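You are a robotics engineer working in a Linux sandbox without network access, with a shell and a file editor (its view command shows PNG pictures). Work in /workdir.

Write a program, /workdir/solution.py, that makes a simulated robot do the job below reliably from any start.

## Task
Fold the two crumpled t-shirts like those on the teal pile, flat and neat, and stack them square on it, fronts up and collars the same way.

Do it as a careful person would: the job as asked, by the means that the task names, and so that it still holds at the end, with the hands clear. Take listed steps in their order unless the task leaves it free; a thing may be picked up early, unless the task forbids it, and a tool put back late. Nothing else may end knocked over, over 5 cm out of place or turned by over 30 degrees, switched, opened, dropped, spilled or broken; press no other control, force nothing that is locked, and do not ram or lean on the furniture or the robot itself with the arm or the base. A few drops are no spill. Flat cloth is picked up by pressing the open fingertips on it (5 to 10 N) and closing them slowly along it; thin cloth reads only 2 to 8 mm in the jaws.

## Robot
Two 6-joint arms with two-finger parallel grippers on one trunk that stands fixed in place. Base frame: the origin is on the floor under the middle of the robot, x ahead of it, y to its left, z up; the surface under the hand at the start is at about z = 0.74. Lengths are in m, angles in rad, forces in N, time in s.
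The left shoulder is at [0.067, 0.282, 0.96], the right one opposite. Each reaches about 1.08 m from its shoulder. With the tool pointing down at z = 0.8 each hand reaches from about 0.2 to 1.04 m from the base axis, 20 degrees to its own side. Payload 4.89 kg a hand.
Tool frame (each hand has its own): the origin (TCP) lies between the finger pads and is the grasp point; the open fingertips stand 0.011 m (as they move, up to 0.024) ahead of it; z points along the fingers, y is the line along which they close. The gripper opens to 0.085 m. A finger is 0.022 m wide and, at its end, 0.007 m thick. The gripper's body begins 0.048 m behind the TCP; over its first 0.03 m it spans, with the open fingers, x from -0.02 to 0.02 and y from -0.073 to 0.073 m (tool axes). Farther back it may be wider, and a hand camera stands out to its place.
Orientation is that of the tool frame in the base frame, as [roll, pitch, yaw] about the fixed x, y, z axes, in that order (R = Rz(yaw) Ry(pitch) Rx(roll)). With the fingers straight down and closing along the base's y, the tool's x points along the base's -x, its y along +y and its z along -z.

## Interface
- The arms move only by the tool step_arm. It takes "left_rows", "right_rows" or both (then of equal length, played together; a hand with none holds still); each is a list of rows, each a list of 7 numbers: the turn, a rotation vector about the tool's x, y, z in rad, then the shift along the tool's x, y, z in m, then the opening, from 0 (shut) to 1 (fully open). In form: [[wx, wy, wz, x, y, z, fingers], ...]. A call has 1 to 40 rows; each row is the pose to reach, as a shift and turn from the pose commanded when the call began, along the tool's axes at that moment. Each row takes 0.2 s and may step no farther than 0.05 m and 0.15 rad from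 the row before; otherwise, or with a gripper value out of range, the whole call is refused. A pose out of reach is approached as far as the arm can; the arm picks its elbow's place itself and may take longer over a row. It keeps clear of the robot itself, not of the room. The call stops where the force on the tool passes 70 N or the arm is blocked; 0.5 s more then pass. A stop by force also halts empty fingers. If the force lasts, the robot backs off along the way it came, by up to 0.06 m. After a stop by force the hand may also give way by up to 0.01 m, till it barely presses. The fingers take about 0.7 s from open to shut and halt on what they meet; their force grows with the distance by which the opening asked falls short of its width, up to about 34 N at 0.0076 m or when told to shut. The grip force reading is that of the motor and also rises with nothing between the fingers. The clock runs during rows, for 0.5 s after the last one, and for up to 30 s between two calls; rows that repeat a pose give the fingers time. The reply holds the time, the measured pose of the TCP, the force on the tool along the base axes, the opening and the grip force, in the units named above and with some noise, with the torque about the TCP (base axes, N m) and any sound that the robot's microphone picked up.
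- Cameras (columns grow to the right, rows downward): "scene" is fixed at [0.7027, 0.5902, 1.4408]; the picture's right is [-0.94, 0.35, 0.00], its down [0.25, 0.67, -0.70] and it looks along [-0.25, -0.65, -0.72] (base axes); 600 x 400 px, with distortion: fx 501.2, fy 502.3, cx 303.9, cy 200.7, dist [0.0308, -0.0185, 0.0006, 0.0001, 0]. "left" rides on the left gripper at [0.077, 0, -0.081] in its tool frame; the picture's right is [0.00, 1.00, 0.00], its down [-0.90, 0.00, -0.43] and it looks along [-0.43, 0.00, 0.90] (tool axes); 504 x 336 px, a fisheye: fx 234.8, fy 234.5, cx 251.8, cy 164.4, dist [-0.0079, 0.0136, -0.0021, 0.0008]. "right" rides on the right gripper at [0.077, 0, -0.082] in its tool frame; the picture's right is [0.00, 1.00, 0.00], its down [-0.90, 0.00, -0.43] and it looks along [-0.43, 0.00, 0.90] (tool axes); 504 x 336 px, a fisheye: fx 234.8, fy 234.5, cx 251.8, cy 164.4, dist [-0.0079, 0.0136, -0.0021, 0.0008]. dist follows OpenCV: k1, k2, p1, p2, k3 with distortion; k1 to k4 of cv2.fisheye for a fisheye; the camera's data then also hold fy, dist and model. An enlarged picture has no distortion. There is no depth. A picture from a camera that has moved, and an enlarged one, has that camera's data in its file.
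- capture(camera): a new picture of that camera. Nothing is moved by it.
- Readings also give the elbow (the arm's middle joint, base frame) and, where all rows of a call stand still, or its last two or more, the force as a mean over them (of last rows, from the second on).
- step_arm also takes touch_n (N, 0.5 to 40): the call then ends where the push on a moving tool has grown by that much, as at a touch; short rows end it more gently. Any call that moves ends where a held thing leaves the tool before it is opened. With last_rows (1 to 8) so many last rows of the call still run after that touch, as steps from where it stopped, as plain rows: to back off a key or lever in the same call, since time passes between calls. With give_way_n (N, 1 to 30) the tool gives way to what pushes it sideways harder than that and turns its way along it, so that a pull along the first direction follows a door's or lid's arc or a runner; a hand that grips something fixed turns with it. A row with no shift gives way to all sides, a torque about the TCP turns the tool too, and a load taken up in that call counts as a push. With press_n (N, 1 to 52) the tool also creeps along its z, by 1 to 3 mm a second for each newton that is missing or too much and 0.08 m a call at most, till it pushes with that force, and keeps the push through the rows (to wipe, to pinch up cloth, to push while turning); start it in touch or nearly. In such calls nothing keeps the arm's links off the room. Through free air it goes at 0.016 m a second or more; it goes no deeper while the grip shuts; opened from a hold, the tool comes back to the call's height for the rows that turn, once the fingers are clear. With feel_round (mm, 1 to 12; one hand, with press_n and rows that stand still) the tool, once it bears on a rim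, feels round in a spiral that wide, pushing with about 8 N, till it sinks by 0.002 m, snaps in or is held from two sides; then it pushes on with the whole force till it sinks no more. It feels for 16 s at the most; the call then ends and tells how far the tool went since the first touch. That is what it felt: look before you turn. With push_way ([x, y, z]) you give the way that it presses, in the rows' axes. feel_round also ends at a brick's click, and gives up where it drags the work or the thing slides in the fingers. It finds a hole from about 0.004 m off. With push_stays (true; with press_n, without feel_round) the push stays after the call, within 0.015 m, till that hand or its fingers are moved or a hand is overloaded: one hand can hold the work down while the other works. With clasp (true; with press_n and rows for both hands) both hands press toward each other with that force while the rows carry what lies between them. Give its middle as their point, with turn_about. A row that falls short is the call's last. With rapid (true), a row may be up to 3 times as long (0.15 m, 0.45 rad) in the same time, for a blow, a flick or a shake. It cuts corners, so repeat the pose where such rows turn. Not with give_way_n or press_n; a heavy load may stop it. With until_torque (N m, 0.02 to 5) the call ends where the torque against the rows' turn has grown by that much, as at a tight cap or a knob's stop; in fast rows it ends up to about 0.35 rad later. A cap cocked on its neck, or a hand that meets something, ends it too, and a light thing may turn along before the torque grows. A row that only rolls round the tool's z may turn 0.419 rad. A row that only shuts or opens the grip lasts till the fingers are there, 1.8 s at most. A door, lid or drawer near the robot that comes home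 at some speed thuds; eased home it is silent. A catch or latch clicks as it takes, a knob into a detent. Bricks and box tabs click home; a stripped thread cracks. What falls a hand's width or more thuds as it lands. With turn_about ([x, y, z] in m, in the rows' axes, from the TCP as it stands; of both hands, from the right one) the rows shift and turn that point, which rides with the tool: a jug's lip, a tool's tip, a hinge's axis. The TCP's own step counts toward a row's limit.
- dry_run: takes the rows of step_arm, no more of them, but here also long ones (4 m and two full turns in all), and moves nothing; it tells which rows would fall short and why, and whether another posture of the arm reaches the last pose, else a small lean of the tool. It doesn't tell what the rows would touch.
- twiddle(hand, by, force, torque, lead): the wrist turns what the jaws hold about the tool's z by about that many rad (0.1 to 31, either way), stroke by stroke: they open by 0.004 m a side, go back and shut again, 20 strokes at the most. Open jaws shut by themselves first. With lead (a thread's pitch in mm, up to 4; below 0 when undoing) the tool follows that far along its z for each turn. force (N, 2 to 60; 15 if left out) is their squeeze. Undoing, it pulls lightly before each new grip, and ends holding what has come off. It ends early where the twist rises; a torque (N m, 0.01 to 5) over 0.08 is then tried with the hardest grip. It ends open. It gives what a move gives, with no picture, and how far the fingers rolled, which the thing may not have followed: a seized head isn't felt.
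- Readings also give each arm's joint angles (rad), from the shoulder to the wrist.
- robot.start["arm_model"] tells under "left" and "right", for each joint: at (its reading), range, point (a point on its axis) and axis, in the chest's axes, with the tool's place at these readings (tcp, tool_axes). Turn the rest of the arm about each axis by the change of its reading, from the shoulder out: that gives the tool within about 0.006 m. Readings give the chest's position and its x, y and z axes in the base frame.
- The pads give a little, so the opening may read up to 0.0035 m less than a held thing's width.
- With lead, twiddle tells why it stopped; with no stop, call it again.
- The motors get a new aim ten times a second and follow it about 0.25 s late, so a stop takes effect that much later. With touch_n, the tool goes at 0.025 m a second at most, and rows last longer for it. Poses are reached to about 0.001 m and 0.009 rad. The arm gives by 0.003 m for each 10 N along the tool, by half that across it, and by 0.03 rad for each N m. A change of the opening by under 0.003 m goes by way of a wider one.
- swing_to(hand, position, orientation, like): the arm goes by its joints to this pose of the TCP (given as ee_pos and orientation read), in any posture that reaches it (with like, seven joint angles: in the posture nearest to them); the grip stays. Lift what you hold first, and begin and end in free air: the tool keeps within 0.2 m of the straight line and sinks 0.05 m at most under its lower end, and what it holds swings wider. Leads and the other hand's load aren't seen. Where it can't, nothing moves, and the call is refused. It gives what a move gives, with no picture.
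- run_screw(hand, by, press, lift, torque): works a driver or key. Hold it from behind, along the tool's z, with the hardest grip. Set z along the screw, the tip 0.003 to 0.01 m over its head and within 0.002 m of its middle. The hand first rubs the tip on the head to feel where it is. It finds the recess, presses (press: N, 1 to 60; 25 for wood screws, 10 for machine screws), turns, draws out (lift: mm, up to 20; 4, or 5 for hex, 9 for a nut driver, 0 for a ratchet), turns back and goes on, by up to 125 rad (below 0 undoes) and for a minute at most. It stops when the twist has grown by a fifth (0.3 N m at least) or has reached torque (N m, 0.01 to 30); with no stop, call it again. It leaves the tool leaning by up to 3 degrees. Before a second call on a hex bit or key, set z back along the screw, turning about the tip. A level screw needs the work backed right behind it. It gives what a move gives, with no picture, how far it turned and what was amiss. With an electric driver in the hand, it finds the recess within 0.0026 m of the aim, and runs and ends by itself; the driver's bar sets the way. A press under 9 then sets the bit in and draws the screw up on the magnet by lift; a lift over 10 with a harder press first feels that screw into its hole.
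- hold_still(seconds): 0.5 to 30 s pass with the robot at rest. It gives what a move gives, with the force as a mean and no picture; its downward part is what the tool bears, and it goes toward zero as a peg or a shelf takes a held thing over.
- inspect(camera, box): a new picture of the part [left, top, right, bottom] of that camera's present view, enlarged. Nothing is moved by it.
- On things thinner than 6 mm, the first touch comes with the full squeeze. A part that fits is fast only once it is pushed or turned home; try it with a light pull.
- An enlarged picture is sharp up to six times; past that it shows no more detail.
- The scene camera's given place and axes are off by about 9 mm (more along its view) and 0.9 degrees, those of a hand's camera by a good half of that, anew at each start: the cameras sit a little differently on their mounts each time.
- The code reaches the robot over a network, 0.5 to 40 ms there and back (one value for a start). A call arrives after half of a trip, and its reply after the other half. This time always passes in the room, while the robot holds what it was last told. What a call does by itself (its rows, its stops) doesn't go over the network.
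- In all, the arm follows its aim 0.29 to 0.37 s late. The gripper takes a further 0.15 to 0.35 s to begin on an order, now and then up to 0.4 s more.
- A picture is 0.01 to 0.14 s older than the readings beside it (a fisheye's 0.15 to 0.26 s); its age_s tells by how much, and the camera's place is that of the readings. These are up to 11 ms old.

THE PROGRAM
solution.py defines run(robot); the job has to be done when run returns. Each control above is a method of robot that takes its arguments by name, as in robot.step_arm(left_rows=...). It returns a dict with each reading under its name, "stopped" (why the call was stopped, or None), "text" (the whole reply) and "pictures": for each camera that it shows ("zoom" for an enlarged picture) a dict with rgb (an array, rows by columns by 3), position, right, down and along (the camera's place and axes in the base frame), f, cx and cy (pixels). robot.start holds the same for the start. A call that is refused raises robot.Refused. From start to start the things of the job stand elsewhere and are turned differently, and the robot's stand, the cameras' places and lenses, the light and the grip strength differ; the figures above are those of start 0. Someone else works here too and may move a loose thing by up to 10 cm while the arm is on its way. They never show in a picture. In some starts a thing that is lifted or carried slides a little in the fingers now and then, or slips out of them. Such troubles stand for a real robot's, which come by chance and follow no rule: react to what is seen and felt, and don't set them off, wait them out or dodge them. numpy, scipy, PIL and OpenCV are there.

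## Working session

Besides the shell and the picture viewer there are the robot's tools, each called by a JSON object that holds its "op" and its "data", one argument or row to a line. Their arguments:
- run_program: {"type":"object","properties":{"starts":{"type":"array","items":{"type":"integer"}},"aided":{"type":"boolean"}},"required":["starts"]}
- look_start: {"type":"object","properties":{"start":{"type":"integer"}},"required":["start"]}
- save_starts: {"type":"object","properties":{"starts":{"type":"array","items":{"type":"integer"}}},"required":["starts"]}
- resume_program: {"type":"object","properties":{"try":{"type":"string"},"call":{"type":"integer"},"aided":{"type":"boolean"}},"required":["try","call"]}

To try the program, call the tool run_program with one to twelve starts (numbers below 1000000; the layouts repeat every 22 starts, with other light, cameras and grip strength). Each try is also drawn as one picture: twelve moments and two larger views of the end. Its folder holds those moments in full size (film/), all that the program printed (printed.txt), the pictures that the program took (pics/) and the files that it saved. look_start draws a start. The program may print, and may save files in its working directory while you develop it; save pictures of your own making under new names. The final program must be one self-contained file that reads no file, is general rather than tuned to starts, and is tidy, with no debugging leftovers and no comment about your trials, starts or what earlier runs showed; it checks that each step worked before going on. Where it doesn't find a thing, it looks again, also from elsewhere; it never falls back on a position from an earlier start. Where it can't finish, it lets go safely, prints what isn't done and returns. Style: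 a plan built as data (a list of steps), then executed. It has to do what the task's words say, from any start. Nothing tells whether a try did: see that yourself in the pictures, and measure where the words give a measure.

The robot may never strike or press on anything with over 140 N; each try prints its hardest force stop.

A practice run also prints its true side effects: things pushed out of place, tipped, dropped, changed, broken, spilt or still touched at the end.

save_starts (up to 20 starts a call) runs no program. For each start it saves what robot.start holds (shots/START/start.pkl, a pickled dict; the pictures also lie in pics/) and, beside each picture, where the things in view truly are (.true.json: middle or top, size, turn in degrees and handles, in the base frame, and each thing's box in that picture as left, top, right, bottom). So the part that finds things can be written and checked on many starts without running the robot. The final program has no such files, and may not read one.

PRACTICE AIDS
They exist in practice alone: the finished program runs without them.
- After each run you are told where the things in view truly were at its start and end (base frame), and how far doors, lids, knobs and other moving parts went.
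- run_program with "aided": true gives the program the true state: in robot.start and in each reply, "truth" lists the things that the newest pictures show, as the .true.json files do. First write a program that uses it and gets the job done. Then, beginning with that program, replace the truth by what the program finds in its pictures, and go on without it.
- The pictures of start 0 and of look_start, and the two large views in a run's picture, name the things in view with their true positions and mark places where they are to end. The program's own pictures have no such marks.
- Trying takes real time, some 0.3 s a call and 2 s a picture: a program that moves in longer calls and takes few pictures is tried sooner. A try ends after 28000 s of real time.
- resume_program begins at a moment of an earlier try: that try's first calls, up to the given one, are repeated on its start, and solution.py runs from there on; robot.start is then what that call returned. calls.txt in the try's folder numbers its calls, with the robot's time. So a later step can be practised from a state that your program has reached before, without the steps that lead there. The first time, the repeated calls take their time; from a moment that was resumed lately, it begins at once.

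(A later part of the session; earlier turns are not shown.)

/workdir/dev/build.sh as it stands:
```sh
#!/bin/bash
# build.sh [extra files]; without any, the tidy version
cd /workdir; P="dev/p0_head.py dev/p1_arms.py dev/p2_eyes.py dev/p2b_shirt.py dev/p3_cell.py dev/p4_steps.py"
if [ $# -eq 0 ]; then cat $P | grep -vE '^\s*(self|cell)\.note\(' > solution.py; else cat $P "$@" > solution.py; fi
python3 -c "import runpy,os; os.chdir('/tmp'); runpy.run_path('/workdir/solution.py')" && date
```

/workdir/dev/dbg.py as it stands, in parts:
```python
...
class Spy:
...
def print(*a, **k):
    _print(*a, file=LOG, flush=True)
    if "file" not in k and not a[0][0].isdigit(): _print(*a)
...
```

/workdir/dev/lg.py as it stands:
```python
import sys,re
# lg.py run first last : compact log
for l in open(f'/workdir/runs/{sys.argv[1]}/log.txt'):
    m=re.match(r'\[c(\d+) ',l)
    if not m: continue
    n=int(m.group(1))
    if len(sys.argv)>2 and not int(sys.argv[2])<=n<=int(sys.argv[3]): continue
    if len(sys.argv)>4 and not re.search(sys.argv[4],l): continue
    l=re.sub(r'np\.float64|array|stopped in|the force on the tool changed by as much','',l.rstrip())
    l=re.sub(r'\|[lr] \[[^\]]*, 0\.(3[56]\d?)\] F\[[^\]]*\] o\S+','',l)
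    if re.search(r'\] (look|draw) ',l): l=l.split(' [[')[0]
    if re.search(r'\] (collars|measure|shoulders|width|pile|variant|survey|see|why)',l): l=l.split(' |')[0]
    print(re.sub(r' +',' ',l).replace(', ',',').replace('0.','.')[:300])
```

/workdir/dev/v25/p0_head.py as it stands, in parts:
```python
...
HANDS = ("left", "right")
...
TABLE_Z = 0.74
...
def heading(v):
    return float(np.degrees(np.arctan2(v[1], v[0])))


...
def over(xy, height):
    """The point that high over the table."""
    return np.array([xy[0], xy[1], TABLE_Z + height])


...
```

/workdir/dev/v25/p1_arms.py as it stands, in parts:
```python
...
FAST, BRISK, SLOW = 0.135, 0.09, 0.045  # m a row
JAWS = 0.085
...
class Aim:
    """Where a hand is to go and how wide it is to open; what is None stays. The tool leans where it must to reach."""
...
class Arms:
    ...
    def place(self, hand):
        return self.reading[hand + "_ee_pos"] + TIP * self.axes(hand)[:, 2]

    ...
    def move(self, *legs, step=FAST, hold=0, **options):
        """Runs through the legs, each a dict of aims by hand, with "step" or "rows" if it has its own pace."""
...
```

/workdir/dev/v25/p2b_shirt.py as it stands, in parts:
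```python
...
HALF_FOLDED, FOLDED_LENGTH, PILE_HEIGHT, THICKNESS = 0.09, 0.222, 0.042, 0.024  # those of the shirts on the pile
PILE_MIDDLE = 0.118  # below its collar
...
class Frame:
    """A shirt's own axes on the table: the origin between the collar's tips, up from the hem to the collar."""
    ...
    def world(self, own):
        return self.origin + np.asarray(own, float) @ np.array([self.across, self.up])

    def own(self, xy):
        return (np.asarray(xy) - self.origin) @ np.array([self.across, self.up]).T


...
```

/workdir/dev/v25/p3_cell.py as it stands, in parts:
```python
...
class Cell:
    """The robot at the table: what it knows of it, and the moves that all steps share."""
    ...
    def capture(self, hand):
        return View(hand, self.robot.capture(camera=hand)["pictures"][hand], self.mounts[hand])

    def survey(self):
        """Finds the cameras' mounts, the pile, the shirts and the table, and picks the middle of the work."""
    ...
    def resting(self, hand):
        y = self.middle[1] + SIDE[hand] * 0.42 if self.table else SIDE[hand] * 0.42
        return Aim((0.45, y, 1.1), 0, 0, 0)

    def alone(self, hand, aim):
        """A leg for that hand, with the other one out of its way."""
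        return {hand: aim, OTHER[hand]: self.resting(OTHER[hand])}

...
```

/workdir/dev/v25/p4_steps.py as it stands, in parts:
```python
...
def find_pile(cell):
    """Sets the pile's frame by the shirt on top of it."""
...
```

```bash
cd /workdir; grep -v '^\[' runs/025_start32/log.txt | uniq -c | head -80; python3 dev/lg.py 025_start32 0 999 'STOP|dry|route|over|move' | cut -c1-260 | head -120
```

```text
      1 0 s: find the pile and the shirts
      1 9 s: put the second shirt aside
      1 34 s: lay the first shirt flat
      1 141 s: fold one side of the first shirt
      1 152 s: fold the other side of the first shirt
      1 164 s: fold the first shirt in half
      1 179 s: turn the first shirt to suit the pile
      1 192 s: have the pile within reach
      1 194 s: lay the first shirt on the pile
      1 right hand would fall short: row 19 (row 1
      1 213 s: check the first shirt on the pile
      1 the green shirt lies 19 mm and -3 degrees off the pile, and juts out by 16 mm
      1 217 s: have the pile in its place
      1 217 s: lay the second shirt flat
      1 286 s: fold one side of the second shirt
      1 setback: a hand did not get to the cloth
      1 290 s: fold one side of the second shirt
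      1 setback: a hand did not get to the cloth
      1 293 s: fold one side of the second shirt
      1 setback: a hand did not get to the cloth
      1 297 s: lay the second shirt flat
      1 298 s: fold one side of the second shirt
      1 setback: a hand did not get to the cloth
      1 301 s: fold one side of the second shirt
      1 setback: a hand did not get to the cloth
      1 306 s: fold one side of the second shirt
      1 setback: a hand did not get to the cloth
      1 309 s: lay the second shirt flat
      1 311 s: fold one side of the second shirt
      1 setback: a hand did not get to the cloth
      1 313 s: fold one side of the second shirt
      1 setback: a hand did not get to the cloth
      1 316 s: fold one side of the second shirt
      1 setback: a hand did not get to the cloth
      1 320 s: lay the second shirt flat
      1 322 s: fold one side of the second shirt
      1 setback: a hand did not get to the cloth
      1 324 s: fold one side of the second shirt
      1 setback: a hand did not get to the cloth
      1 327 s: fold one side of the second shirt
      1 setback: a hand did not get to the cloth
      1 330 s: lay the second shirt flat
      1 332 s: fold one side of the second shirt
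      1 setback: a hand did not get to the cloth
      1 334 s: fold one side of the second shirt
      1 setback: a hand did not get to the cloth
      1 338 s: fold one side of the second shirt
      1 setback: a hand did not get to the cloth
      1 341 s: lay the second shirt flat
      1 342 s: fold one side of the second shirt
      1 setback: a hand did not get to the cloth
      1 344 s: fold one side of the second shirt
      1 setback: a hand did not get to the cloth
      1 348 s: fold one side of the second shirt
      1 setback: a hand did not get to the cloth
      1 352 s: lay the second shirt flat
      1 353 s: fold one side of the second shirt
      1 setback: a hand did not get to the cloth
      1 356 s: fold one side of the second shirt
      1 setback: a hand did not get to the cloth
      1 359 s: fold one side of the second shirt
      1 setback: a hand did not get to the cloth
      1 362 s: lay the second shirt flat
      1 364 s: fold one side of the second shirt
      1 setback: a hand did not get to the cloth
      1 366 s: fold one side of the second shirt
      1 setback: a hand did not get to the cloth
      1 370 s: fold one side of the second shirt
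      1 setback: a hand did not get to the cloth
      1 373 s: lay the second shirt flat
      1 374 s: fold one side of the second shirt
      1 386 s: fold the other side of the second shirt
      1 398 s: fold the second shirt in half
      1 412 s: turn the second shirt to suit the pile
      1 414 s: have the pile within reach
      1 416 s: lay the second shirt on the pile
      1 right hand would fall short: row 20 (r
      1 right hand would fall short: row 27 (row 2
      1 436 s: check the second shirt on the pile
      1 the orange shirt lies 5 mm and -2 degrees off the pile, and juts out by 13 mm
[c22 36s/186] move line |r [.536,-.068,.442] F[-.1,-.6,-.1] o.085
[c23 38s/196] over {'right': (([ .537,-.14 ]),([-69.,.,.]))} |r [.54,-.14,.006] F[.1,-.1,1.1] o.0419
[c28 50s/343] move line |l [.561,.055,.437] F[-.3,.0,1.0] o.085 
[c29 53s/349] over {'left': (([.551,.126]),([-105.,.,.]))} |l [.548,.129,.004] F[.4,.7,.5] o.0422 
[c34 66s/436] move ends |l [.564,.057,.437] F[.1,1.6,-.6] o.0847 
[c35 69s/455] over {'left': (([.489,.319]),([-93.,.,.])),'right': (([ .499,-.079]),([69.,.,.]))} |l [.484,.319,.009] F[-.2,.0,-.2] o.042 |r [.5,-.078,.004] F[-.8,.1,-.6] o.0425
[c42 86s/568] move shoulders |l [.559,.053,.442] F[-.7,-.7,-.3] o.0851 
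[c43 90s/577] over {'left': (([.583,.069]),([-132.,.,.])),'right': (([ .381,-.153]),([48.,.,.]))} |l [.583,.068,.004] F[.4,-1.1,.1] o.0364 |r [.383,-.152,.005] F[.2,.0,.2] o.0363
[c50 104s/702] move hem |l [.557,.057,.439] F[.8,-.8,.6] o.0855 
[c51 107s/708] over {'left': (([.316,.199]),([-9.,.,.])),'right': (([ .315,-.05 ]),([9.,.,.]))} |l [.318,.198,.007] F[-.1,1.0,-.6] o.0344 |r [.319,-.049,.002] F[-.3,.4,1.9] o.0335
[c58 122s/805] move hem |l [.554,.056,.443] F[.5,.8,.1] o.0847 
[c59 125s/813] over {'left': (([.289,.178]),([-88.,.,.])),'right': (([ .295,-.083]),([92.,.,.]))} |l [.296,.178,.001] F[.4,.5,11.0] o.0348 |r [.296,-.084,.003] F[-.3,-.3,.1] o.0337
[c67 145s/938] over {'right': (([.308,.218]),([-2.,.,.])),'left': (([.57 ,.235]),([-2.,.,.]))} |l [.569,.235,.002] F[-2.1,-1.7,11.8] o.0389 |r [.307,.224,.004] F[.0,.3,.4] o.0314
[c69 147s/959] route [True,False,False,False] |l [.57,.217,.004] F[.1,.6,7.7] o.0028 |r [.308,.203,.002] F[.2,1.8,5.7] o.0019
[c74 157s/1020] over {'left': (([ .298,-.081]),([-2.,.,.])),'right': (([ .554,-.117]),([-2.,.,.]))} |l [.298,-.085,.007] F[-.3,-.8,.5] o.0322 |r [.556,-.117,.009] F[.1,.1,-.7] o.0376
[c76 159s/1047] route [True,False,False,False] |l [.299,-.067,.002] F[.2,-1.7,7.1] o.0024 |r [.555,-.098,.004] F[1.2,-2.4,7.2] o.0036
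[c81 169s/1111] over {'left': (([.281,.132]),([-92.,.,.])),'right': (([ .282,-. ]),([88.,.,.]))} |l [.283,.132,.007] F[.4,.4,-.2] o.0358 |r [.283,-.002,.007] F[.4,-.2,-.2] o.0364
[c83 172s/1142] route [True,False,False,False] |l [.299,.131,.004] F[-1.6,-1.2,4.5] o.0064 |r [.3,-.001,.004] F[-1.5,-.7,7.1] o.0031
[c96 0s/0] dry left hand would fall short: row 19 (row 19: the arm would meet the other arm; short by .014 m and .0 rad; another posture of the arm reaches the last pose)
[c97 196s/1334] route [False,True,False,False] |l [.526,.055,.303] F[-.2,.8,.5] o.0852 
[c98 199s/1350] over {'left': (([.578,.115]),([-91.,.,.])),'right': (([ .577,-.017]),([89.,.,.]))} |l [.581,.113,.007] F[-.1,.8,3.2] o.04 |r [.579,-.018,.008] F[1.8,.1,1.8] o.0398
[c103 213s/0] STOP row 7 (left hand): the arm was blocked (arm near the other arm); the commanded pose is now the measured one [.2931,-.2735,.8431] [.2941,-.4068,.8444]
[c108 219s/1681] move line |l [.538,.718,.442] F[-.6,-.1,.3] o.0849 
[c109 221s/1700] over {'left': (([.398,.744]),([3.,.,.]))} |l [.401,.737,.004] F[-1.0,.1,7.2] o.0427 
[c114 233s/1871] move line |l [.557,.055,.437] F[-.2,-.2,.1] o.0851 
[c115 236s/1881] over {'right': (([ .626,-.028]),([93.,.,.]))} |r [.624,-.025,.003] F[.2,.0,.3] o.0423
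[c120 249s/2013] move ends |l [.56,.053,.437] F[-.3,-.3,.4] o.0851 
[c121 251s/2020] over {'left': (([.504,.279]),([-7.,.,.])),'right': (([ .507,-.15 ]),([62.,.,.]))} |l [.502,.283,.01] F[-.7,-.1,-1.0] o.0423 |r [.505,-.149,.004] F[-.8,-.2,.4] o.0421
[c128 268s/2161] move shoulders |l [.565,.056,.447] F[-.6,.4,.2] o.0848 
[c129 271s/2169] over {'left': (([.569,.076]),([-131.,.,.])),'right': (([ .368,-.147]),([49.,.,.]))} |l [.563,.074,.001] F[-.5,-1.5,8.0] o.0357 |r [.368,-.151,.004] F[.1,.2,-1.1] o.0359
[c137 290s/2280] over {'left': (([ .417,-.165]),([3.,.,.])),'right': (([ .689,-.055]),([3.,.,.]))} |l [.465,-.1,.217] F[.0,.3,-.5] o.0496 |r [.621,-.147,.186] F[.0,-.4,.3] o.0319
[c140 293s/0] STOP row 4 (left hand): the arm was blocked (arm near the other arm); the commanded pose is now the measured one [.5083,-.0043,1.0872] [.536,-.2586,1.0375]
[c140 293s/2287] over {'left': (([ .419,-.163]),([3.,.,.])),'right': (([ .688,-.054]),([3.,.,.]))} row 4 (left hand): the arm was blocked (arm near the other |l [.505,-.004,.323] F[1.8,1.6,1.0] o.0383 |r [.536,-.259,.274] F[.3,-.6,.7] o.0319
[c143 297s/2292] over {'left': (([ .417,-.163]),([3.,.,.])),'right': (([ .687,-.053]),([3.,.,.]))} |l [.452,-.096,.198] F[-.1,.2,.1] o.0504 |r [.626,-.135,.178] F[.1,-.3,.0] o.0319
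[c146 301s/2299] over {'left': (([ .417,-.163]),([3.,.,.])),'right': (([ .689,-.053]),([3.,.,.]))} |l [.457,-.093,.203] F[.3,.6,-.5] o.0504 |r [.624,-.132,.17] F[-.1,-.3,-.3] o.0319
[c149 306s/2305] over {'left': (([ .417,-.165]),([3.,.,.])),'right': (([ .688,-.054]),([3.,.,.]))} |l [.461,-.091,.208] F[.2,.4,.3] o.0497 |r [.617,-.135,.172] F[.1,-.9,-.3] o.0319
[c152 309s/2310] over {'left': (([ .415,-.165]),([3.,.,.])),'right': (([ .688,-.053]),([3.,.,.]))} |l [.444,-.101,.193] F[-.6,-.3,.9] o.0502 |r [.631,-.133,.169] F[.0,.6,.2] o.0319
[c155 313s/2317] over {'left': (([ .417,-.163]),([3.,.,.])),'right': (([ .688,-.053]),([3.,.,.]))} |l [.446,-.102,.196] F[.9,.0,-.4] o.0378 |r [.693,-.049,.115] F[.5,.0,.4] o.0319
[c158 316s/0] STOP row 4 (left hand): the arm was blocked (arm near the other arm); the commanded pose is now the measured one [.5074,-.0134,1.0832] [.544,-.2527,1.029]
[c158 316s/2322] over {'left': (([ .417,-.163]),([3.,.,.])),'right': (([ .688,-.053]),([3.,.,.]))} row 4 (left hand): the arm was blocked (arm near the other |l [.504,-.013,.319] F[.5,.7,.9] o.0378 |r [.544,-.253,.265] F[-.6,-1.3,.6] o.0319
[c161 320s/2327] over {'left': (([ .417,-.165]),([3.,.,.])),'right': (([ .689,-.055]),([3.,.,.]))} |l [.456,-.098,.2] F[.4,.4,-.4] o.0497 |r [.625,-.14,.181] F[-.4,.4,-.5] o.0319
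[c164 324s/2334] over {'left': (([ .415,-.165]),([3.,.,.])),'right': (([ .688,-.053]),([3.,.,.]))} |l [.45,-.099,.206] F[-.5,-.3,1.0] o.0498 |r [.626,-.136,.172] F[.3,.2,-.4] o.0319
[c167 327s/2339] over {'left': (([ .415,-.165]),([3.,.,.])),'right': (([ .688,-.054]),([3.,.,.]))} |l [.451,-.098,.208] F[.6,-.9,.2] o.0498 |r [.62,-.139,.181] F[-.1,.0,.7] o.0319
[c170 330s/2345] over {'left': (([ .415,-.163]),([3.,.,.])),'right': (([ .686,-.053]),([3.,.,.]))} |l [.455,-.096,.204] F[-.8,-.3,.3] o.0503 |r [.619,-.137,.176] F[.1,-.3,.4] o.0319
[c173 334s/2350] over {'left': (([ .417,-.165]),([3.,.,.])),'right': (([ .688,-.053]),([3.,.,.]))} |l [.451,-.095,.199] F[-.3,.5,.1] o.0504 |r [.628,-.131,.173] F[.0,.5,.3] o.0319
[c176 338s/0] STOP row 4 (left hand): the arm was blocked (arm near the other arm); the commanded pose is now the measured one [.5031,-.0236,1.0718] [.5505,-.2405,1.0223]
[c176 338s/2355] over {'left': (([ .419,-.163]),([3.,.,.])),'right': (([ .689,-.054]),([3.,.,.]))} row 4 (left hand): the arm was blocked (arm near the other |l [.5,-.024,.308] F[.6,1.5,.5] o.0379 |r [.55,-.241,.258] F[-.6,.0,.4] o.0319
[c179 341s/2360] over {'left': (([ .417,-.165]),([3.,.,.])),'right': (([ .688,-.054]),([3.,.,.]))} |l [.457,-.096,.208] F[.3,.0,.2] o.0502 |r [.623,-.136,.178] F[.0,.3,-.6] o.0319
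[c182 344s/2366] over {'left': (([ .415,-.165]),([3.,.,.])),'right': (([ .689,-.053]),([3.,.,.]))} |l [.451,-.097,.207] F[.0,.5,.4] o.0497 |r [.625,-.135,.177] F[.5,.5,.2] o.0319
[c185 348s/2371] over {'left': (([ .417,-.163]),([3.,.,.])),'right': (([ .688,-.053]),([3.,.,.]))} |l [.453,-.097,.196] F[.2,-.5,-.7] o.05 |r [.627,-.135,.167] F[-.4,-.5,.1] o.0319
[c188 352s/2376] over {'left': (([ .417,-.165]),([3.,.,.])),'right': (([ .689,-.054]),([3.,.,.]))} |l [.458,-.094,.214] F[.5,-1.2,1.4] o.05 |r [.622,-.136,.179] F[-.2,-.4,-.2] o.0319
[c191 356s/2381] over {'left': (([ .417,-.163]),([3.,.,.])),'right': (([ .688,-.053]),([3.,.,.]))} |l [.455,-.097,.21] F[-.1,.0,.1] o.0498 |r [.626,-.137,.185] F[.0,-1.0,-.6] o.0319
[c194 359s/0] STOP row 4 (left hand): the arm was blocked (arm near the other arm); the commanded pose is now the measured one [.4875,-.0446,1.0313] [.5815,-.2032,.995]
[c194 359s/2386] over {'left': (([ .415,-.163]),([3.,.,.])),'right': (([ .687,-.051]),([3.,.,.]))} row 4 (left hand): the arm was blocked (arm near the other |l [.485,-.045,.267] F[1.3,.1,.7] o.0378 |r [.581,-.203,.231] F[.3,.3,-.2] o.0319
[c197 362s/2392] over {'left': (([ .417,-.165]),([3.,.,.])),'right': (([ .689,-.055]),([3.,.,.]))} |l [.455,-.098,.204] F[-.2,-.3,-.7] o.0502 |r [.628,-.138,.175] F[.3,.4,.1] o.0319
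[c200 366s/0] STOP row 4 (left hand): the arm was blocked (arm near the other arm); the commanded pose is now the measured one [.4965,-.0294,1.0598] [.5592,-.2321,1.0172]
[c200 366s/2397] over {'left': (([ .415,-.165]),([3.,.,.])),'right': (([ .688,-.053]),([3.,.,.]))} row 4 (left hand): the arm was blocked (arm near the other |l [.493,-.029,.296] F[.6,1.5,1.2] o.0376 |r [.559,-.232,.253] F[-1.1,-.6,-.3] o.0319
[c203 370s/0] STOP row 4 (left hand): the arm was blocked (arm near the other arm); the commanded pose is now the measured one [.5062,-.0301,1.0708] [.5498,-.2403,1.0241]
[c203 370s/2402] over {'left': (([ .417,-.165]),([3.,.,.])),'right': (([ .689,-.054]),([3.,.,.]))} row 4 (left hand): the arm was blocked (arm near the other |l [.503,-.03,.307] F[-.1,.7,1.2] o.0376 |r [.55,-.241,.26] F[-.9,-.4,.6] o.0319
[c206 373s/2407] over {'left': (([ .415,-.165]),([3.,.,.])),'right': (([ .688,-.053]),([3.,.,.]))} |l [.458,-.096,.206] F[.1,-.5,-1.2] o.0503 |r [.623,-.139,.184] F[1.2,-.4,-.1] o.0319
[c209 378s/2421] over {'left': (([ .415,-.165]),([3.,.,.])),'right': (([ .688,-.053]),([3.,.,.]))} |l [.409,-.162,.006] F[-.1,-.6,-.3] o.0378 |r [.688,-.055,.002] F[-.8,.6,1.5] o.0319
[c211 381s/2445] route [True,False,False,False] |l [.415,-.147,.003] F[-.5,-.4,7.7] o.0035 |r [.688,-.037,.002] F[.8,-1.6,5.7] o.0021
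[c216 391s/2487] over {'right': (([.415,.277]),([3.,.,.])),'left': (([.684,.236]),([3.,.,.]))} |l [.681,.234,.003] F[-.7,.7,.5] o.0325 |r [.415,.28,.007] F[.0,.1,.6] o.0378
[c218 394s/2508] route [True,False,False,False] |l [.685,.221,.002] F[-1.3,1.2,6.3] o.0039 |r [.416,.259,.004] F[.1,1.9,8.0] o.0034
[c223 403s/2555] over {'left': (([.705,.148]),([-88.,.,.])),'right': (([.705,.016]),([92.,.,.]))} |l [.704,.147,.01] F[.1,.6,.0] o.0355 |r [.709,.019,.009] F[.2,-.8,-.2] o.0365
[c225 406s/2580] route [True,False,False,False] |l [.689,.148,.004] F[2.1,-.3,7.8] o.0031 |r [.688,.015,.004] F[1.7,1.1,5.8] o.0032
[c234 0s/0] dry left hand would fall short: row 19,20 (row 19: the arm would meet the other arm; short by .005 m and .0 rad; another posture of the arm reaches the last pose)
[c235 0s/0] dry left hand would fall short: row 27 (row 27: the arm would meet the other arm; short by .009 m and .0 rad; another posture of the arm reaches the last pose)
[c236 418s/2646] route [False,False,True,False] |l [.438,.075,.302] F[-.4,.3,-.5] o.0856 
[c237 421s/2655] over {'left': (([.477,.142]),([-88.,2.,.])),'right': (([.482,.01 ]),([ 92.,-2.,.]))} |l [.479,.136,.014] F[.2,-.6,.4] o.0403 |r [.479,.011,.012] F[-.7,.2,1.2] o.0402
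```

```bash
cd /workdir; for d in runs/024_* runs/025_*; do echo == $d; awk '/lay the (first|second) shirt on the pile/{f=1} /check the/{f=0} f' $d/log.txt | grep -E 'route|STOP' | cut -c1-150; grep 'lies ' $d/log.txt; done
```

```text
== runs/024_start10
== runs/024_start13
== runs/024_start14
== runs/024_start18
== runs/024_start3
== runs/024_start5
== runs/025_start22
[c228 508s/3760] route [True, False, False, False]  |l [0.554, 0.086, 0.301] F[0.2, -0.1, 0.1] o0.0853 |r [0.45, -0.365, 0.362] F[0.0, -0.1, 0.3] o0.0
the green shirt lies 14 mm and 0 degrees off the pile, and juts out by 21 mm
== runs/025_start24
[c122 248s/1723] route [True, False, False, False]  |l [0.45, 0.42, 0.359] F[-0.4, 0.6, -0.4] o0.0244 |r [0.529, -0.002, 0.303] F[0.0, 0.3, -0.2] o0.0
[c271 584s/4175] route [True, False, False, False]  |l [0.45, 0.421, 0.359] F[0.1, 0.8, 0.1] o0.0235 |r [0.532, -0.01, 0.3] F[-0.3, 0.1, 0.2] o0.0851
the green shirt lies 19 mm and -0 degrees off the pile, and juts out by 11 mm
the orange shirt lies 11 mm and 0 degrees off the pile, and juts out by 9 mm
== runs/025_start31
[c94 197s/1175] route [True, False, False, False]  |l [0.71, 0.007, 0.305] F[0.9, 0.5, -0.6] o0.0852 |r [0.452, -0.419, 0.357] F[-0.4, 0.1, 0.8] o0.08
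[c219 475s/3519] route [True, False, False, False]  |l [0.704, -0.001, 0.299] F[0.9, 0.6, 0.3] o0.0852 |r [0.443, -0.413, 0.358] F[0.1, 0.8, 0.3] o0.0
the green shirt lies 13 mm and -0 degrees off the pile, and juts out by 10 mm
the orange shirt lies 15 mm and 1 degrees off the pile, and juts out by 11 mm
== runs/025_start32
[c97 196s/1334] route [False, True, False, False]  |l [0.526, 0.055, 0.303] F[-0.2, 0.8, 0.5] o0.0852 |r [0.451, -0.364, 0.36] F[0.1, 0.5, -0.1] o0.08
[c103 213s/0] STOP stopped in row 7 (left hand): the arm was blocked (arm near the other arm); the commanded pose is now the measured one [0.2931, -0.
[c236 418s/2646] route [False, False, True, False]  |l [0.438, 0.075, 0.302] F[-0.4, 0.3, -0.5] o0.0856 |r [0.449, -0.362, 0.36] F[0.6, -1.0, -0.3] o0
the green shirt lies 19 mm and -3 degrees off the pile, and juts out by 16 mm
the orange shirt lies 5 mm and -2 degrees off the pile, and juts out by 13 mm
== runs/025_start47
[c91 172s/1149] route [False, True, False, False]  |l [0.526, 0.001, 0.302] F[0.0, 1.0, -0.7] o0.0852 |r [0.449, -0.419, 0.36] F[-0.2, -0.5, -0.4] o0.
[c97 188s/0] STOP stopped in row 5 (left hand): the arm was blocked (arm near the other arm); the commanded pose is now the measured one [0.3006, -0.3
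[c196 385s/2971] route [False, True, False, False]  |l [0.524, -0.001, 0.3] F[-0.4, -0.2, 0.3] o0.0855 |r [0.45, -0.42, 0.36] F[0.0, 0.2, 0.5] o0.0854
[c202 401s/0] STOP stopped in row 5 (left hand): the arm was blocked (arm near the other arm); the commanded pose is now the measured one [0.3002, -0.
[c266 513s/3945] route [False, False, False, True]  |l [0.524, 0.003, 0.302] F[0.3, -0.2, -0.1] o0.0846 |r [0.45, -0.42, 0.36] F[-0.3, -0.2, -0.1] o0.
the green shirt lies 5 mm and 6 degrees off the pile, and juts out by 53 mm
the green shirt lies 8 mm and 0 degrees off the pile, and juts out by 7 mm
the orange shirt lies 1 mm and 0 degrees off the pile, and juts out by 12 mm
== runs/025_start62
[c104 212s/1445] route [True, False, False, False]  |l [0.738, 0.075, 0.306] F[0.2, -0.4, -0.2] o0.0854 |r [0.451, -0.363, 0.356] F[-0.2, 0.3, 0.2] o0
[c173 355s/2655] route [True, False, False, False]  |l [0.734, 0.075, 0.31] F[-1.0, -0.1, 0.6] o0.0853 |r [0.452, -0.361, 0.361] F[-0.3, -0.4, -0.1] o
the green shirt lies 17 mm and 2 degrees off the pile, and juts out by 16 mm
the orange shirt lies 10 mm and -1 degrees off the pile, and juts out by 11 mm
```

```bash
cd /workdir; python3 dev/lg.py 025_start31 0 999 'STOP|slid|pile|stack' | cut -c1-300; grep -v '^\[' runs/025_start31/log.txt | uniq -c | tail -50
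```

```text
[c85 172s/1133] pile [ .744 -.586] 1.1 .0031 
[c87 190s/1163] slid |r [.619,-.374,-.003] F[1.1,.2,-.2] o.0851
[c91 194s/1169] pile [ .733 -.272] 3.4 .004 
[c102 215s/1388] stack [ .743 -.273] 3.3 .0057 low [-.218,-.221,-.221] sides [[.102,.096,.086],[-.096,-.093,-.091]] top [-.015,-.008,-.02,-.01,-.015]
[c102 215s/1388] scene stack |r [.673,-.283,.303] F[.4,.4,.6] o.0855
[c105 224s/1486] slid row 4 (right hand): the force on the tool changed by as muc |r [.614,-.266,-.002] F[-.1,-.4,-.2] o.085
[c109 228s/1500] pile [ .733 -.362] 2.6 .0 
[c111 238s/1641] slid row 5 (right hand): the force on the tool changed by as muc |r [.616,-.4,-.001] F[.6,.6,.3] o.0847
[c115 242s/1654] pile [ .736 -.499] 1.6 .0 
[c117 251s/1743] slid |r [.625,-.488,.0] F[-.4,3.8,8.1] o.0865
[c121 255s/1759] pile [ .74 -.584] 1.0 .0 
[c210 451s/3375] pile [ .74 -.586] .6 .0 
[c212 469s/3510] slid |r [.621,-.371,-.005] F[-.1,-.9,.5] o.085
[c216 473s/3515] pile [ .735 -.261] 2.2 .0 
[c227 494s/3685] stack [ .748 -.256] 2.8 .0058 low [-.217,-.222,-.219] sides [[.096,.091,.084],[-.095,-.088,-.087]] top [-.013,-.002,-.023,-.018,-.023]
[c227 494s/3685] scene stack |r [.67,-.267,.3] F[.1,-.2,.2] o.0853
[c230 503s/3756] slid row 4 (right hand): the force on the tool changed by as muc |r [.615,-.235,-.0] F[-.1,-1.0,.0] o.0853
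[c250 551s/4123] slid row 5 (right hand): the force on the tool changed by as muc |r [.618,-.369,-.002] F[-.8,-.3,1.2] o.0853
      1 0 s: find the pile and the shirts
      1 9 s: put the second shirt aside
      1 30 s: lay the first shirt flat
      1 116 s: fold one side of the first shirt
      1 127 s: fold the other side of the first shirt
      1 141 s: fold the first shirt in half
      1 156 s: turn the first shirt to suit the pile
      1 170 s: have the pile within reach
      1 194 s: lay the first shirt on the pile
      1 213 s: check the first shirt on the pile
      1 the green shirt lies 13 mm and -0 degrees off the pile, and juts out by 10 mm
      1 215 s: have the pile in its place
      1 setback: the pile is not back in its place
      1 228 s: have the pile in its place
      1 setback: the pile is not back in its place
      1 242 s: have the pile in its place
      1 255 s: lay the second shirt flat
      1 setback: the cloth has slipped from a hand
      1 322 s: lay the second shirt flat
      1 397 s: fold one side of the second shirt
      1 407 s: fold the other side of the second shirt
      1 420 s: fold the second shirt in half
      1 435 s: turn the second shirt to suit the pile
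      1 449 s: have the pile within reach
      1 473 s: lay the second shirt on the pile
      1 492 s: check the second shirt on the pile
      1 the orange shirt lies 15 mm and 1 degrees off the pile, and juts out by 11 mm
      1 setback: forced
      1 494 s: lay the second shirt flat
      1 setback: the time is up
      1 not done: lay the second shirt flat; fold one side of the second shirt; fold the other side of the second shirt; fold the second shirt in half; turn the second shirt to suit the pile; have the pile within reach; lay the second shirt on the pile; check the second shirt on the pile; have the pile in its place
```

```bash
cd /workdir; cat dev/orc3.py | head -60; grep -h -E 'slid|STOP' runs/024_*/log.txt runs/023*/log.txt | cut -c1-250; ls runs/025_start31 | grep -v -E '^(c|v|o)[0-9]'; cat runs/025_start31/calls.txt | sed -n '100,122p' | cut -c1-200
```

```text
import re, itertools
FOLDS = 0
class Fake:
    def __init__(s, robot, f):
        s.robot, s.f, s.Refused = robot, f, robot.Refused; s.start = dict(robot.start); s.r = dict(robot.start); s.tag = ""
    def ask(s, k):
        a = {}; n = len(k.get("left_rows") or k["right_rows"]); st = s.robot.start
        for h in HANDS:
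            A = Rotation.from_euler("xyz", s.r[h + "_orientation"]); p = np.array(s.r[h + "_ee_pos"])
            A0 = Rotation.from_euler("xyz", st[h + "_orientation"]); p0 = np.array(st[h + "_ee_pos"])
            rows = k.get(h + "_rows") or [[0, 0, 0, 0, 0, 0, .5]] * n
            a[h + "_rows"] = [[*(A0.inv() * A * Rotation.from_rotvec(r[:3])).as_rotvec().tolist(), *A0.inv().apply(p + A.apply(r[3:6]) - p0).tolist(), r[6]] for r in ([[0] * 6 + [rows[0][6]]] + rows)[-40:]]
        return s.robot.dry_run(**a)
    def dry_run(s, **k): return s.ask(k)
    def step_arm(s, **k):
        if "press_n" not in k and len(k.get("left_rows") or k["right_rows"]) > 1:
            t = s.ask(k)["text"]
            if "every" not in t and not re.search(r"short: row 1\b", t): print("   BAD", s.tag, len(k.get("left_rows") or k["right_rows"]), t[:170], file=s.f, flush=True)
        for h in HANDS:
            if k.get(h + "_rows"):
                r = k[h + "_rows"][-1]; A = Rotation.from_euler("xyz", s.r[h + "_orientation"])
                s.r[h + "_ee_pos"] = s.r[h + "_ee_pos"] + A.apply(r[3:6]); s.r[h + "_orientation"] = (A * Rotation.from_rotvec(r[:3])).as_euler("xyz"); s.r[h + "_opening"] = max(.004, r[6] * .085)
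        s.r["stopped"] = None; return dict(s.r)
class V:
    def clear(s, h): return np.ones(MAP_SIZE, bool)
def mk(xy): return Shape(V(), "green", np.rint(to_map(polyline(np.vstack([xy, xy[:1]]), .002))).astype(np.int32)[:, None], 0)
def run(robot):
    global expect_package, find_pile, expect_body
    f = open("log.txt", "w")
    k = [t for t in robot.start["truth"] if "orange" in t["name"]][0]["centre"]
    k = min({0: (.516, .194), 1: (.583, .074), 2: (.794, .023), 3: (.862, .294), 4: (.595, .28), 5: (.78, .391)}.items(), key=lambda e: dist(e[1], k[:2]))[0]
    P = [(.48,-.34),(.48,-.44),(.53,-.49),(.38,-.44),(.38,-.54),(.53,-.39),(.63,-.59),(.38,-.34),(.58,-.24),(.68,-.54),(.48,-.49),(.58,-.39),(.68,-.34),(.43,-.44),(.43,-.54),(.48,-.59),(.38,-.24),(.68,-.24),(.53,-.54),(.58,-.49),(.68,-.44),(.58,-.44),(.43,-.34),(.63,-.34)]
    half = np.array([*NECK, SHOULDER, CUFF_TOP, CUFF_LOW, ARMPIT, (HALF_WIDTH, -LENGTH)]); cut = np.array([*NECK, (0.09, -0.03), (0.09, -LENGTH)])
    out = lambda l, r: np.vstack([r[::-1] * (-1, 1), l])
    for px, py in P[k::6]:
        fk = Fake(robot, f); c = Cell(fk); c.table = T = Table.__new__(Table); T.near, T.far, T.left = px - .195, px + .503, py + 1.19
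        c.note = lambda w, *d: w == "route" and print("  ", fk.tag, d[0].index(True), file=f, flush=True)
        c.pile = Frame((px + .111, py), X); c.middle = np.array([np.clip(.56, T.near + .245, T.far - .38), np.clip(0, py + .395, T.left - .58)])
        print(px, py, c.middle, file=f); sh = Shirt(); sh.colour = "green"
        for up in (X, -X) * FOLDS:
            sh.frame = Frame(c.middle + .212 * up + .01 * X, up)
            for side, folded in ((1, ()), (-1, (1,)), (0, (1, -1))):
                expect_body = lambda *a: mk(sh.frame.world(out(cut if folded else half, cut if len(folded) > 1 else half))); fk.tag = f"up{up[0]:.0f} side{side}"
                c.arms.move({h: c.resting(h) for h in HANDS})
                try: fold_side(c, sh, side, folded) if side else fold_in_half(c, sh)
                except Setback as e: print("   SETBACK", fk.tag, e, file=f)
        find_pile = lambda c: None
        for n in (0, 1):
            c.stacked = [("green", 0)] * n; c.places["green"] = c.middle; sh.frame = Frame(c.middle - (.125, .21)[n] * X, -X); fk.tag = f"stack{n}"
            expect_package = lambda *a: mk(sh.frame.world(np.array([(0.09, 0.02), (-0.09, 0.02), (-0.09, -0.206), (0.09, -0.206)])))
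            c.arms.move({h: c.resting(h) for h in HANDS})
            try:
                bring_pile(c, sh); e = handiest(c.middle) if n else "right"; c.arms.move(c.alone(e, c.viewpoint(e, c.middle, 0.42)))
                print("  ", "stackp", f"p{left_pitch(c)}{'H' if c.home else ''}", file=f); stack(c, sh); return_pile(c)
            except Setback as e: print("   SETBACK", fk.tag, e, file=f)
[c4 194s/944] slid  |l [0.45, 0.417, 0.356] F[0.2, -0.8, -0.1] o0.0848 |r [0.667, -0.361, -0.0] F[-0.1, -2.3, 2.2] o0.0852
[c24 237s/1202] slid  |l [0.454, 0.422, 0.364] F[0.3, -0.2, 0.3] o0.0362 |r [0.671, -0.439, -0.006] F[-0.4, -0.5, -0.3] o0.0852
calls.txt
film
film.png
k01.png
k02.png
log.txt
pics
printed.txt
solution.py
100 213.3 s step_arm
101 215.4 s step_arm
102 215.4 s capture
103 215.7 s capture
104 218.2 s step_arm
105 224.2 s step_arm
106 225.1 s step_arm
107 226.1 s step_arm
108 228.0 s step_arm
109 228.0 s capture
110 230.6 s step_arm
111 238.4 s step_arm
112 239.3 s step_arm
113 240.5 s step_arm
114 242.4 s step_arm
115 242.4 s capture
116 245.0 s step_arm
117 250.8 s step_arm
118 251.7 s step_arm
119 252.8 s step_arm
120 254.7 s step_arm
121 254.7 s capture
122 256.8 s step_arm
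```

```bash
cd /workdir; cat > dev/e9.py <<'EOF'
def run(robot):
    robot = Spy(robot); cell = Cell(robot); arms = cell.arms
    cell.survey(); find_pile(cell); home = cell.pile
    def push(goal, height, tilt, tag):
        shift = cell.pile.own(goal.origin)[0]; s = np.sign(shift)
        def beside(frame, gap, height=height):
            xy = frame.world((-s * (HALF_FOLDED + gap), -PILE_MIDDLE))
            return Aim(over(xy, height), heading(frame.up) + 90, tilt * s, 0, JAWS)
        arms.move(cell.alone("right", beside(cell.pile, 0.05, 0.16)), {"step": SLOW, "right": beside(cell.pile, 0.05)})
        a, b = beside(cell.pile, 0.01), beside(goal, 0.01)
        arms.move({"right": a}, step=SLOW)
        for k in range(1, 6):
            arms.move({"right": Aim(a.p + (b.p - a.p) * k / 5, *b.angles)}, step=SLOW, touch_n=30)
            r = arms.reading
            print(tag, k, (arms.place("right") - (0, 0, TABLE_Z)).round(4), r["right_contact_force"], r["right_torque"], r["right_opening"], (r["stopped"] or "")[:60])
        if s < 0 and tag == "A":
            im = robot.capture(camera="right")["pictures"]["right"]["rgb"]; cv2.imwrite(f"k_{tag}.png", im[:, :, ::-1])
        cell.pile = Frame(goal.origin + arms.place("right")[:2] - b.p[:2], goal.up)
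        cell.places["teal"] = cell.pile.world((0, -PILE_MIDDLE))
        arms.move({"right": beside(cell.pile, 0.05, 0.002)}, step=SLOW)
        arms.move({"right": beside(cell.pile, 0.05, 0.16)})
    for tag, height, tilt in (("A", -0.003, 20), ("B", -0.003, 0), ("C", 0.0, 35)):
        push(Frame(home.world((0.25, 0)), home.up), height, tilt, tag); find_pile(cell)
        push(home, height, tilt, tag); find_pile(cell)
    arms.move({h: cell.resting(h) for h in HANDS})
EOF
dev/build.sh dev/dbg.py dev/e9.py; cat runs/025_start31/printed.txt | tail -30 | cut -c1-400
```

```text
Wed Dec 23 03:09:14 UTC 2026
the green shirt lies 13 mm and -0 degrees off the pile, and juts out by 10 mm
setback: the pile is not back in its place
setback: the pile is not back in its place
setback: the cloth has slipped from a hand
the orange shirt lies 15 mm and 1 degrees off the pile, and juts out by 11 mm
setback: forced
setback: the time is up
not done: lay the second shirt flat; fold one side of the second shirt; fold the other side of the second shirt; fold the second shirt in half; turn the second shirt to suit the pile; have the pile within reach; lay the second shirt on the pile; check the second shirt on the pile; have the pile in its place
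```

{"op": "run_program", "data": {
  "starts": [31,36],
  "aided": true
}}

```text
start 31: the program ran to its end; ended at 148 s after 85 calls; force stops 0; side effects: none; picture: runs/026_start31/film.png
truly, at the start (base frame, m): orange t-shirt middle [0.828, 0.02, 0.774], its own corners (two of the hem, then the upper outer ends) [[0.749, -0.011, 0.742], [0.815, 0.021, 0.741], [0.894, -0.067, 0.741], [0.754, 0.069, 0.741]], the middle of its top edge [0.909, 0.02, 0.745], 18% lying open; green t-shirt middle [0.764, -0.281, 0.778], its own corners (two of the hem, then the upper outer ends) [[0.752, -0.326, 0.741], [0.739, -0.275, 0.742], [0.785, -0.197, 0.749], [0.809, -0.339, 0.741]], the middle of its top edge [0.752, -0.252, 0.813], 17% lying open; folded class t-shirt middle [0.63, -0.589, 0.771], turned -89.0 degrees; folded class t-shirt middle [0.64, -0.585, 0.75], turned -91.0 degrees
truly, at the end (base frame, m): orange t-shirt middle [0.828, 0.02, 0.774], its own corners (two of the hem, then the upper outer ends) [[0.749, -0.011, 0.742], [0.815, 0.021, 0.741], [0.894, -0.067, 0.741], [0.754, 0.069, 0.741]], the middle of its top edge [0.909, 0.02, 0.745], 18% lying open; green t-shirt middle [0.777, -0.245, 0.777], its own corners (two of the hem, then the upper outer ends) [[0.754, -0.275, 0.741], [0.751, -0.233, 0.742], [0.818, -0.166, 0.748], [0.805, -0.331, 0.741]], the middle of its top edge [0.775, -0.212, 0.809], 17% lying open; folded class t-shirt middle [0.618, -0.567, 0.771], turned -91.0 degrees; folded class t-shirt middle [0.635, -0.557, 0.75], turned -89.0 degrees
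A 1 [ 0.6258 -0.6376 -0.0039] [-0.7, -0.1, 0.4] [0.0, -0.02, 0.0] 0.0852 
A 2 [ 0.6263 -0.5891 -0.0028] [-0.6, -0.7, 0.5] [0.0, -0.03, -0.01] 0.0852 
A 3 [ 0.6254 -0.5378 -0.0058] [-0.4, 0.1, -0.3] [-0.01, 0.02, -0.03] 0.0852 
A 4 [ 0.6224 -0.4875 -0.0009] [-0.6, -1.1, 0.7] [-0.02, -0.07, -0.01] 0.0852 
A 5 [ 0.6204 -0.4388 -0.0013] [-1.3, -2.1, 2.4] [0.04, -0.06, -0.03] 0.0852 
A 1 [ 6.123e-01 -2.928e-01 -1.000e-04] [0.4, 2.4, 4.2] [-0.06, -0.19, 0.13] 0.0863 
A 2 [ 0.6176 -0.341  -0.0011] [0.6, 4.2, 9.8] [-0.11, -0.27, 0.11] 0.0863 
A 3 [ 0.6174 -0.3875 -0.0031] [0.8, 5.4, 11.1] [-0.13, -0.43, 0.18] 0.0859 
A 4 [ 0.6209 -0.4418 -0.0042] [0.2, 4.4, 8.5] [-0.12, -0.29, 0.15] 0.0856 
A 5 [ 0.6222 -0.4874 -0.003 ] [0.3, 3.8, 7.6] [-0.05, -0.26, 0.13] 0.0862 
B 1 [ 0.6181 -0.6377 -0.0023] [0.0, -0.4, -0.4] [-0.02, 0.02, 0.01] 0.0853 
B 2 [ 0.6179 -0.588  -0.0027] [0.2, -1.1, 0.3] [0.04, -0.06, -0.01] 0.0853 
B 3 [ 0.6198 -0.5388 -0.0027] [0.2, -1.6, 0.9] [-0.02, 0.01, 0.01] 0.0853 
B 4 [ 0.6226 -0.4878 -0.0041] [0.0, 0.4, -0.1] [0.02, 0.01, 0.0] 0.0853 
B 5 [ 0.622  -0.4384 -0.001 ] [-0.3, 0.0, -0.4] [-0.01, 0.01, -0.01] 0.0853 
B 1 [ 0.6095 -0.284  -0.0043] [0.4, 1.0, -0.5] [0.02, 0.01, -0.02] 0.0853 
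B 2 [ 0.6118 -0.3363 -0.0007] [-0.1, 0.7, 0.6] [0.0, 0.0, 0.04] 0.0853 
B 3 [ 0.6171 -0.3873 -0.0017] [0.0, 0.0, 0.1] [0.02, 0.01, 0.01] 0.0853 
B 4 [ 0.6204 -0.4376 -0.0021] [-0.2, 0.6, 0.7] [0.02, -0.03, 0.0] 0.0853 
B 5 [ 0.6231 -0.491  -0.003 ] [0.2, 0.5, -0.3] [0.03, -0.01, -0.02] 0.0853 
C 1 [ 0.6196 -0.6429  0.0008] [0.6, -1.4, 5.2] [0.1, -0.15, -0.03] 0.0856 
C 2 [ 6.197e-01 -5.907e-01  2.000e-04] [0.2, -3.4, 3.5] [0.05, -0.02, 0.02] 0.0854 
C 3 [ 0.6203 -0.5415  0.001 ] [-0.4, -1.6, 3.0] [0.02, -0.05, -0.01] 0.0854 
C 4 [ 6.220e-01 -4.873e-01 -4.000e-04] [0.1, -2.3, 3.1] [0.07, -0.14, -0.05] 0.0853 
C 5 [ 0.6226 -0.4388 -0.0011] [0.3, -2.4, 3.0] [0.04, -0.07, -0.03] 0.0853 
C 1 [ 0.6152 -0.2943  0.0013] [-0.9, 2.6, 5.6] [-0.07, -0.2, 0.13] 0.0867 
C 2 [ 0.617  -0.3438  0.0028] [0.5, 5.7, 10.8] [-0.14, -0.25, 0.11] 0.0867 
C 3 [ 0.6173 -0.3825  0.0016] [0.2, 1.4, 0.5] [-0.04, -0.03, 0.02] 0.0856 stopped in row 2 (right hand): the force on the tool changed
C 4 [ 0.6235 -0.4367  0.0052] [-0.4, 5.3, 11.6] [-0.12, -0.08, 0.0] 0.0867 
C 5 [ 0.6221 -0.4719  0.0046] [0.4, -0.3, -0.1] [-0.01, 0.03, 0.01] 0.0855 stopped in row 2 (right hand): the force on the tool changed

start 36: the program ran to its end; ended at 151 s after 85 calls; force stops 0; side effects: none; picture: runs/026_start36/film.png
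truly, at the start (base frame, m): orange t-shirt middle [0.794, 0.022, 0.774], its own corners (two of the hem, then the upper outer ends) [[0.709, 0.022, 0.742], [0.782, 0.027, 0.741], [0.823, -0.083, 0.741], [0.744, 0.095, 0.741]], the middle of its top edge [0.869, -0.008, 0.745], 19% lying open; green t-shirt middle [0.879, -0.288, 0.778], its own corners (two of the hem, then the upper outer ends) [[0.858, -0.329, 0.741], [0.856, -0.276, 0.742], [0.917, -0.21, 0.749], [0.911, -0.354, 0.741]], the middle of its top edge [0.873, -0.257, 0.813], 17% lying open
truly, at the end (base frame, m): orange t-shirt middle [0.794, 0.022, 0.774], its own corners (two of the hem, then the upper outer ends) [[0.709, 0.022, 0.742], [0.782, 0.027, 0.741], [0.823, -0.083, 0.741], [0.744, 0.095, 0.741]], the middle of its top edge [0.869, -0.008, 0.745], 19% lying open; green t-shirt middle [0.879, -0.287, 0.779], its own corners (two of the hem, then the upper outer ends) [[0.858, -0.329, 0.741], [0.856, -0.276, 0.742], [0.917, -0.21, 0.749], [0.911, -0.354, 0.741]], the middle of its top edge [0.873, -0.257, 0.813], 17% lying open; folded class t-shirt middle [0.673, -0.532, 0.771], turned -91.0 degrees
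A 1 [ 0.6762 -0.5875 -0.0058] [-0.6, -0.9, -0.5] [0.0, -0.01, -0.02] 0.0853 
A 2 [ 0.6733 -0.5395 -0.0022] [-0.6, -0.3, 1.0] [0.02, -0.05, -0.04] 0.0853 
A 3 [ 0.6734 -0.4879 -0.0046] [-1.3, -0.3, 0.7] [-0.02, 0.0, -0.01] 0.0853 
A 4 [ 0.6731 -0.438  -0.003 ] [0.6, -0.5, 0.2] [-0.02, 0.02, 0.01] 0.0853 
A 5 [ 0.6704 -0.3869 -0.0052] [0.0, -0.8, 0.9] [0.04, 0.0, -0.04] 0.0853 
A 1 [ 0.658  -0.2425 -0.0031] [-0.8, -0.1, 0.9] [0.0, 0.0, 0.0] 0.0853 
A 2 [ 0.6636 -0.2922 -0.0007] [-0.2, 0.9, 3.3] [-0.03, -0.03, 0.03] 0.0853 
A 3 [ 0.6651 -0.3407 -0.0055] [-0.5, 0.3, 0.4] [-0.01, 0.0, 0.04] 0.0853 
A 4 [ 0.6686 -0.3901 -0.0029] [-0.7, 0.8, 0.0] [-0.01, 0.0, -0.02] 0.0853 
A 5 [ 0.6716 -0.4391 -0.0032] [-0.5, 0.6, 0.1] [0.01, -0.03, 0.02] 0.0853 
B 1 [ 0.6691 -0.5874 -0.0025] [-0.1, -0.3, 0.0] [-0.03, 0.0, -0.04] 0.0853 
B 2 [ 0.6684 -0.5381 -0.0044] [0.1, -0.3, 0.7] [-0.02, 0.0, -0.03] 0.0853 
B 3 [ 6.699e-01 -4.891e-01 -3.000e-04] [-0.1, 0.2, 1.3] [-0.02, -0.02, 0.01] 0.0853 
B 4 [ 0.6709 -0.439  -0.0033] [-0.6, -0.7, 0.3] [-0.02, 0.0, 0.04] 0.0853 
B 5 [ 0.6712 -0.3878 -0.0036] [0.4, -0.5, 0.0] [0.0, 0.02, -0.04] 0.0853 
B 1 [ 0.6615 -0.2359 -0.0027] [-0.2, 1.2, -0.2] [-0.03, -0.03, 0.03] 0.0853 
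B 2 [ 0.6645 -0.284  -0.0015] [0.2, 1.1, 0.5] [0.0, 0.01, -0.04] 0.0853 
B 3 [ 0.6668 -0.3371 -0.0012] [-0.1, -0.4, 0.9] [-0.05, -0.02, 0.0] 0.0853 
B 4 [ 0.6683 -0.3892 -0.0037] [0.4, 0.3, -0.8] [0.0, 0.0, 0.02] 0.0853 
B 5 [ 0.6726 -0.4379 -0.0028] [-0.5, 0.8, 0.6] [-0.01, -0.03, -0.01] 0.0853 
C 1 [ 0.6705 -0.59    0.0015] [0.2, -2.6, 2.4] [0.01, 0.03, -0.04] 0.0853 
C 2 [ 0.6725 -0.5386  0.0012] [1.0, -1.0, 3.9] [0.06, -0.11, -0.08] 0.0858 
C 3 [ 0.6708 -0.4877 -0.0008] [1.1, -2.6, 4.3] [0.06, -0.06, -0.04] 0.0858 
C 4 [ 0.6724 -0.4372 -0.0007] [-0.3, -3.3, 6.1] [0.08, -0.16, 0.0] 0.0855 
C 5 [ 0.6706 -0.3884  0.    ] [-0.2, -2.4, 2.0] [0.04, -0.05, -0.02] 0.0852 
C 1 [ 0.66   -0.2476  0.0015] [-0.2, 1.6, 3.1] [-0.05, -0.12, 0.05] 0.0857 
C 2 [ 0.6623 -0.294   0.0007] [0.8, 2.7, 6.6] [-0.1, -0.05, 0.03] 0.0864 
C 3 [ 6.674e-01 -3.439e-01  4.000e-04] [-0.3, 4.6, 9.6] [-0.15, -0.15, 0.09] 0.0857 
C 4 [ 6.687e-01 -3.918e-01  2.000e-04] [0.9, 3.9, 7.6] [-0.12, -0.11, 0.12] 0.0863 
C 5 [ 6.711e-01 -4.381e-01  1.000e-04] [-0.3, 4.3, 8.3] [-0.11, -0.14, 0.1] 0.0863
```

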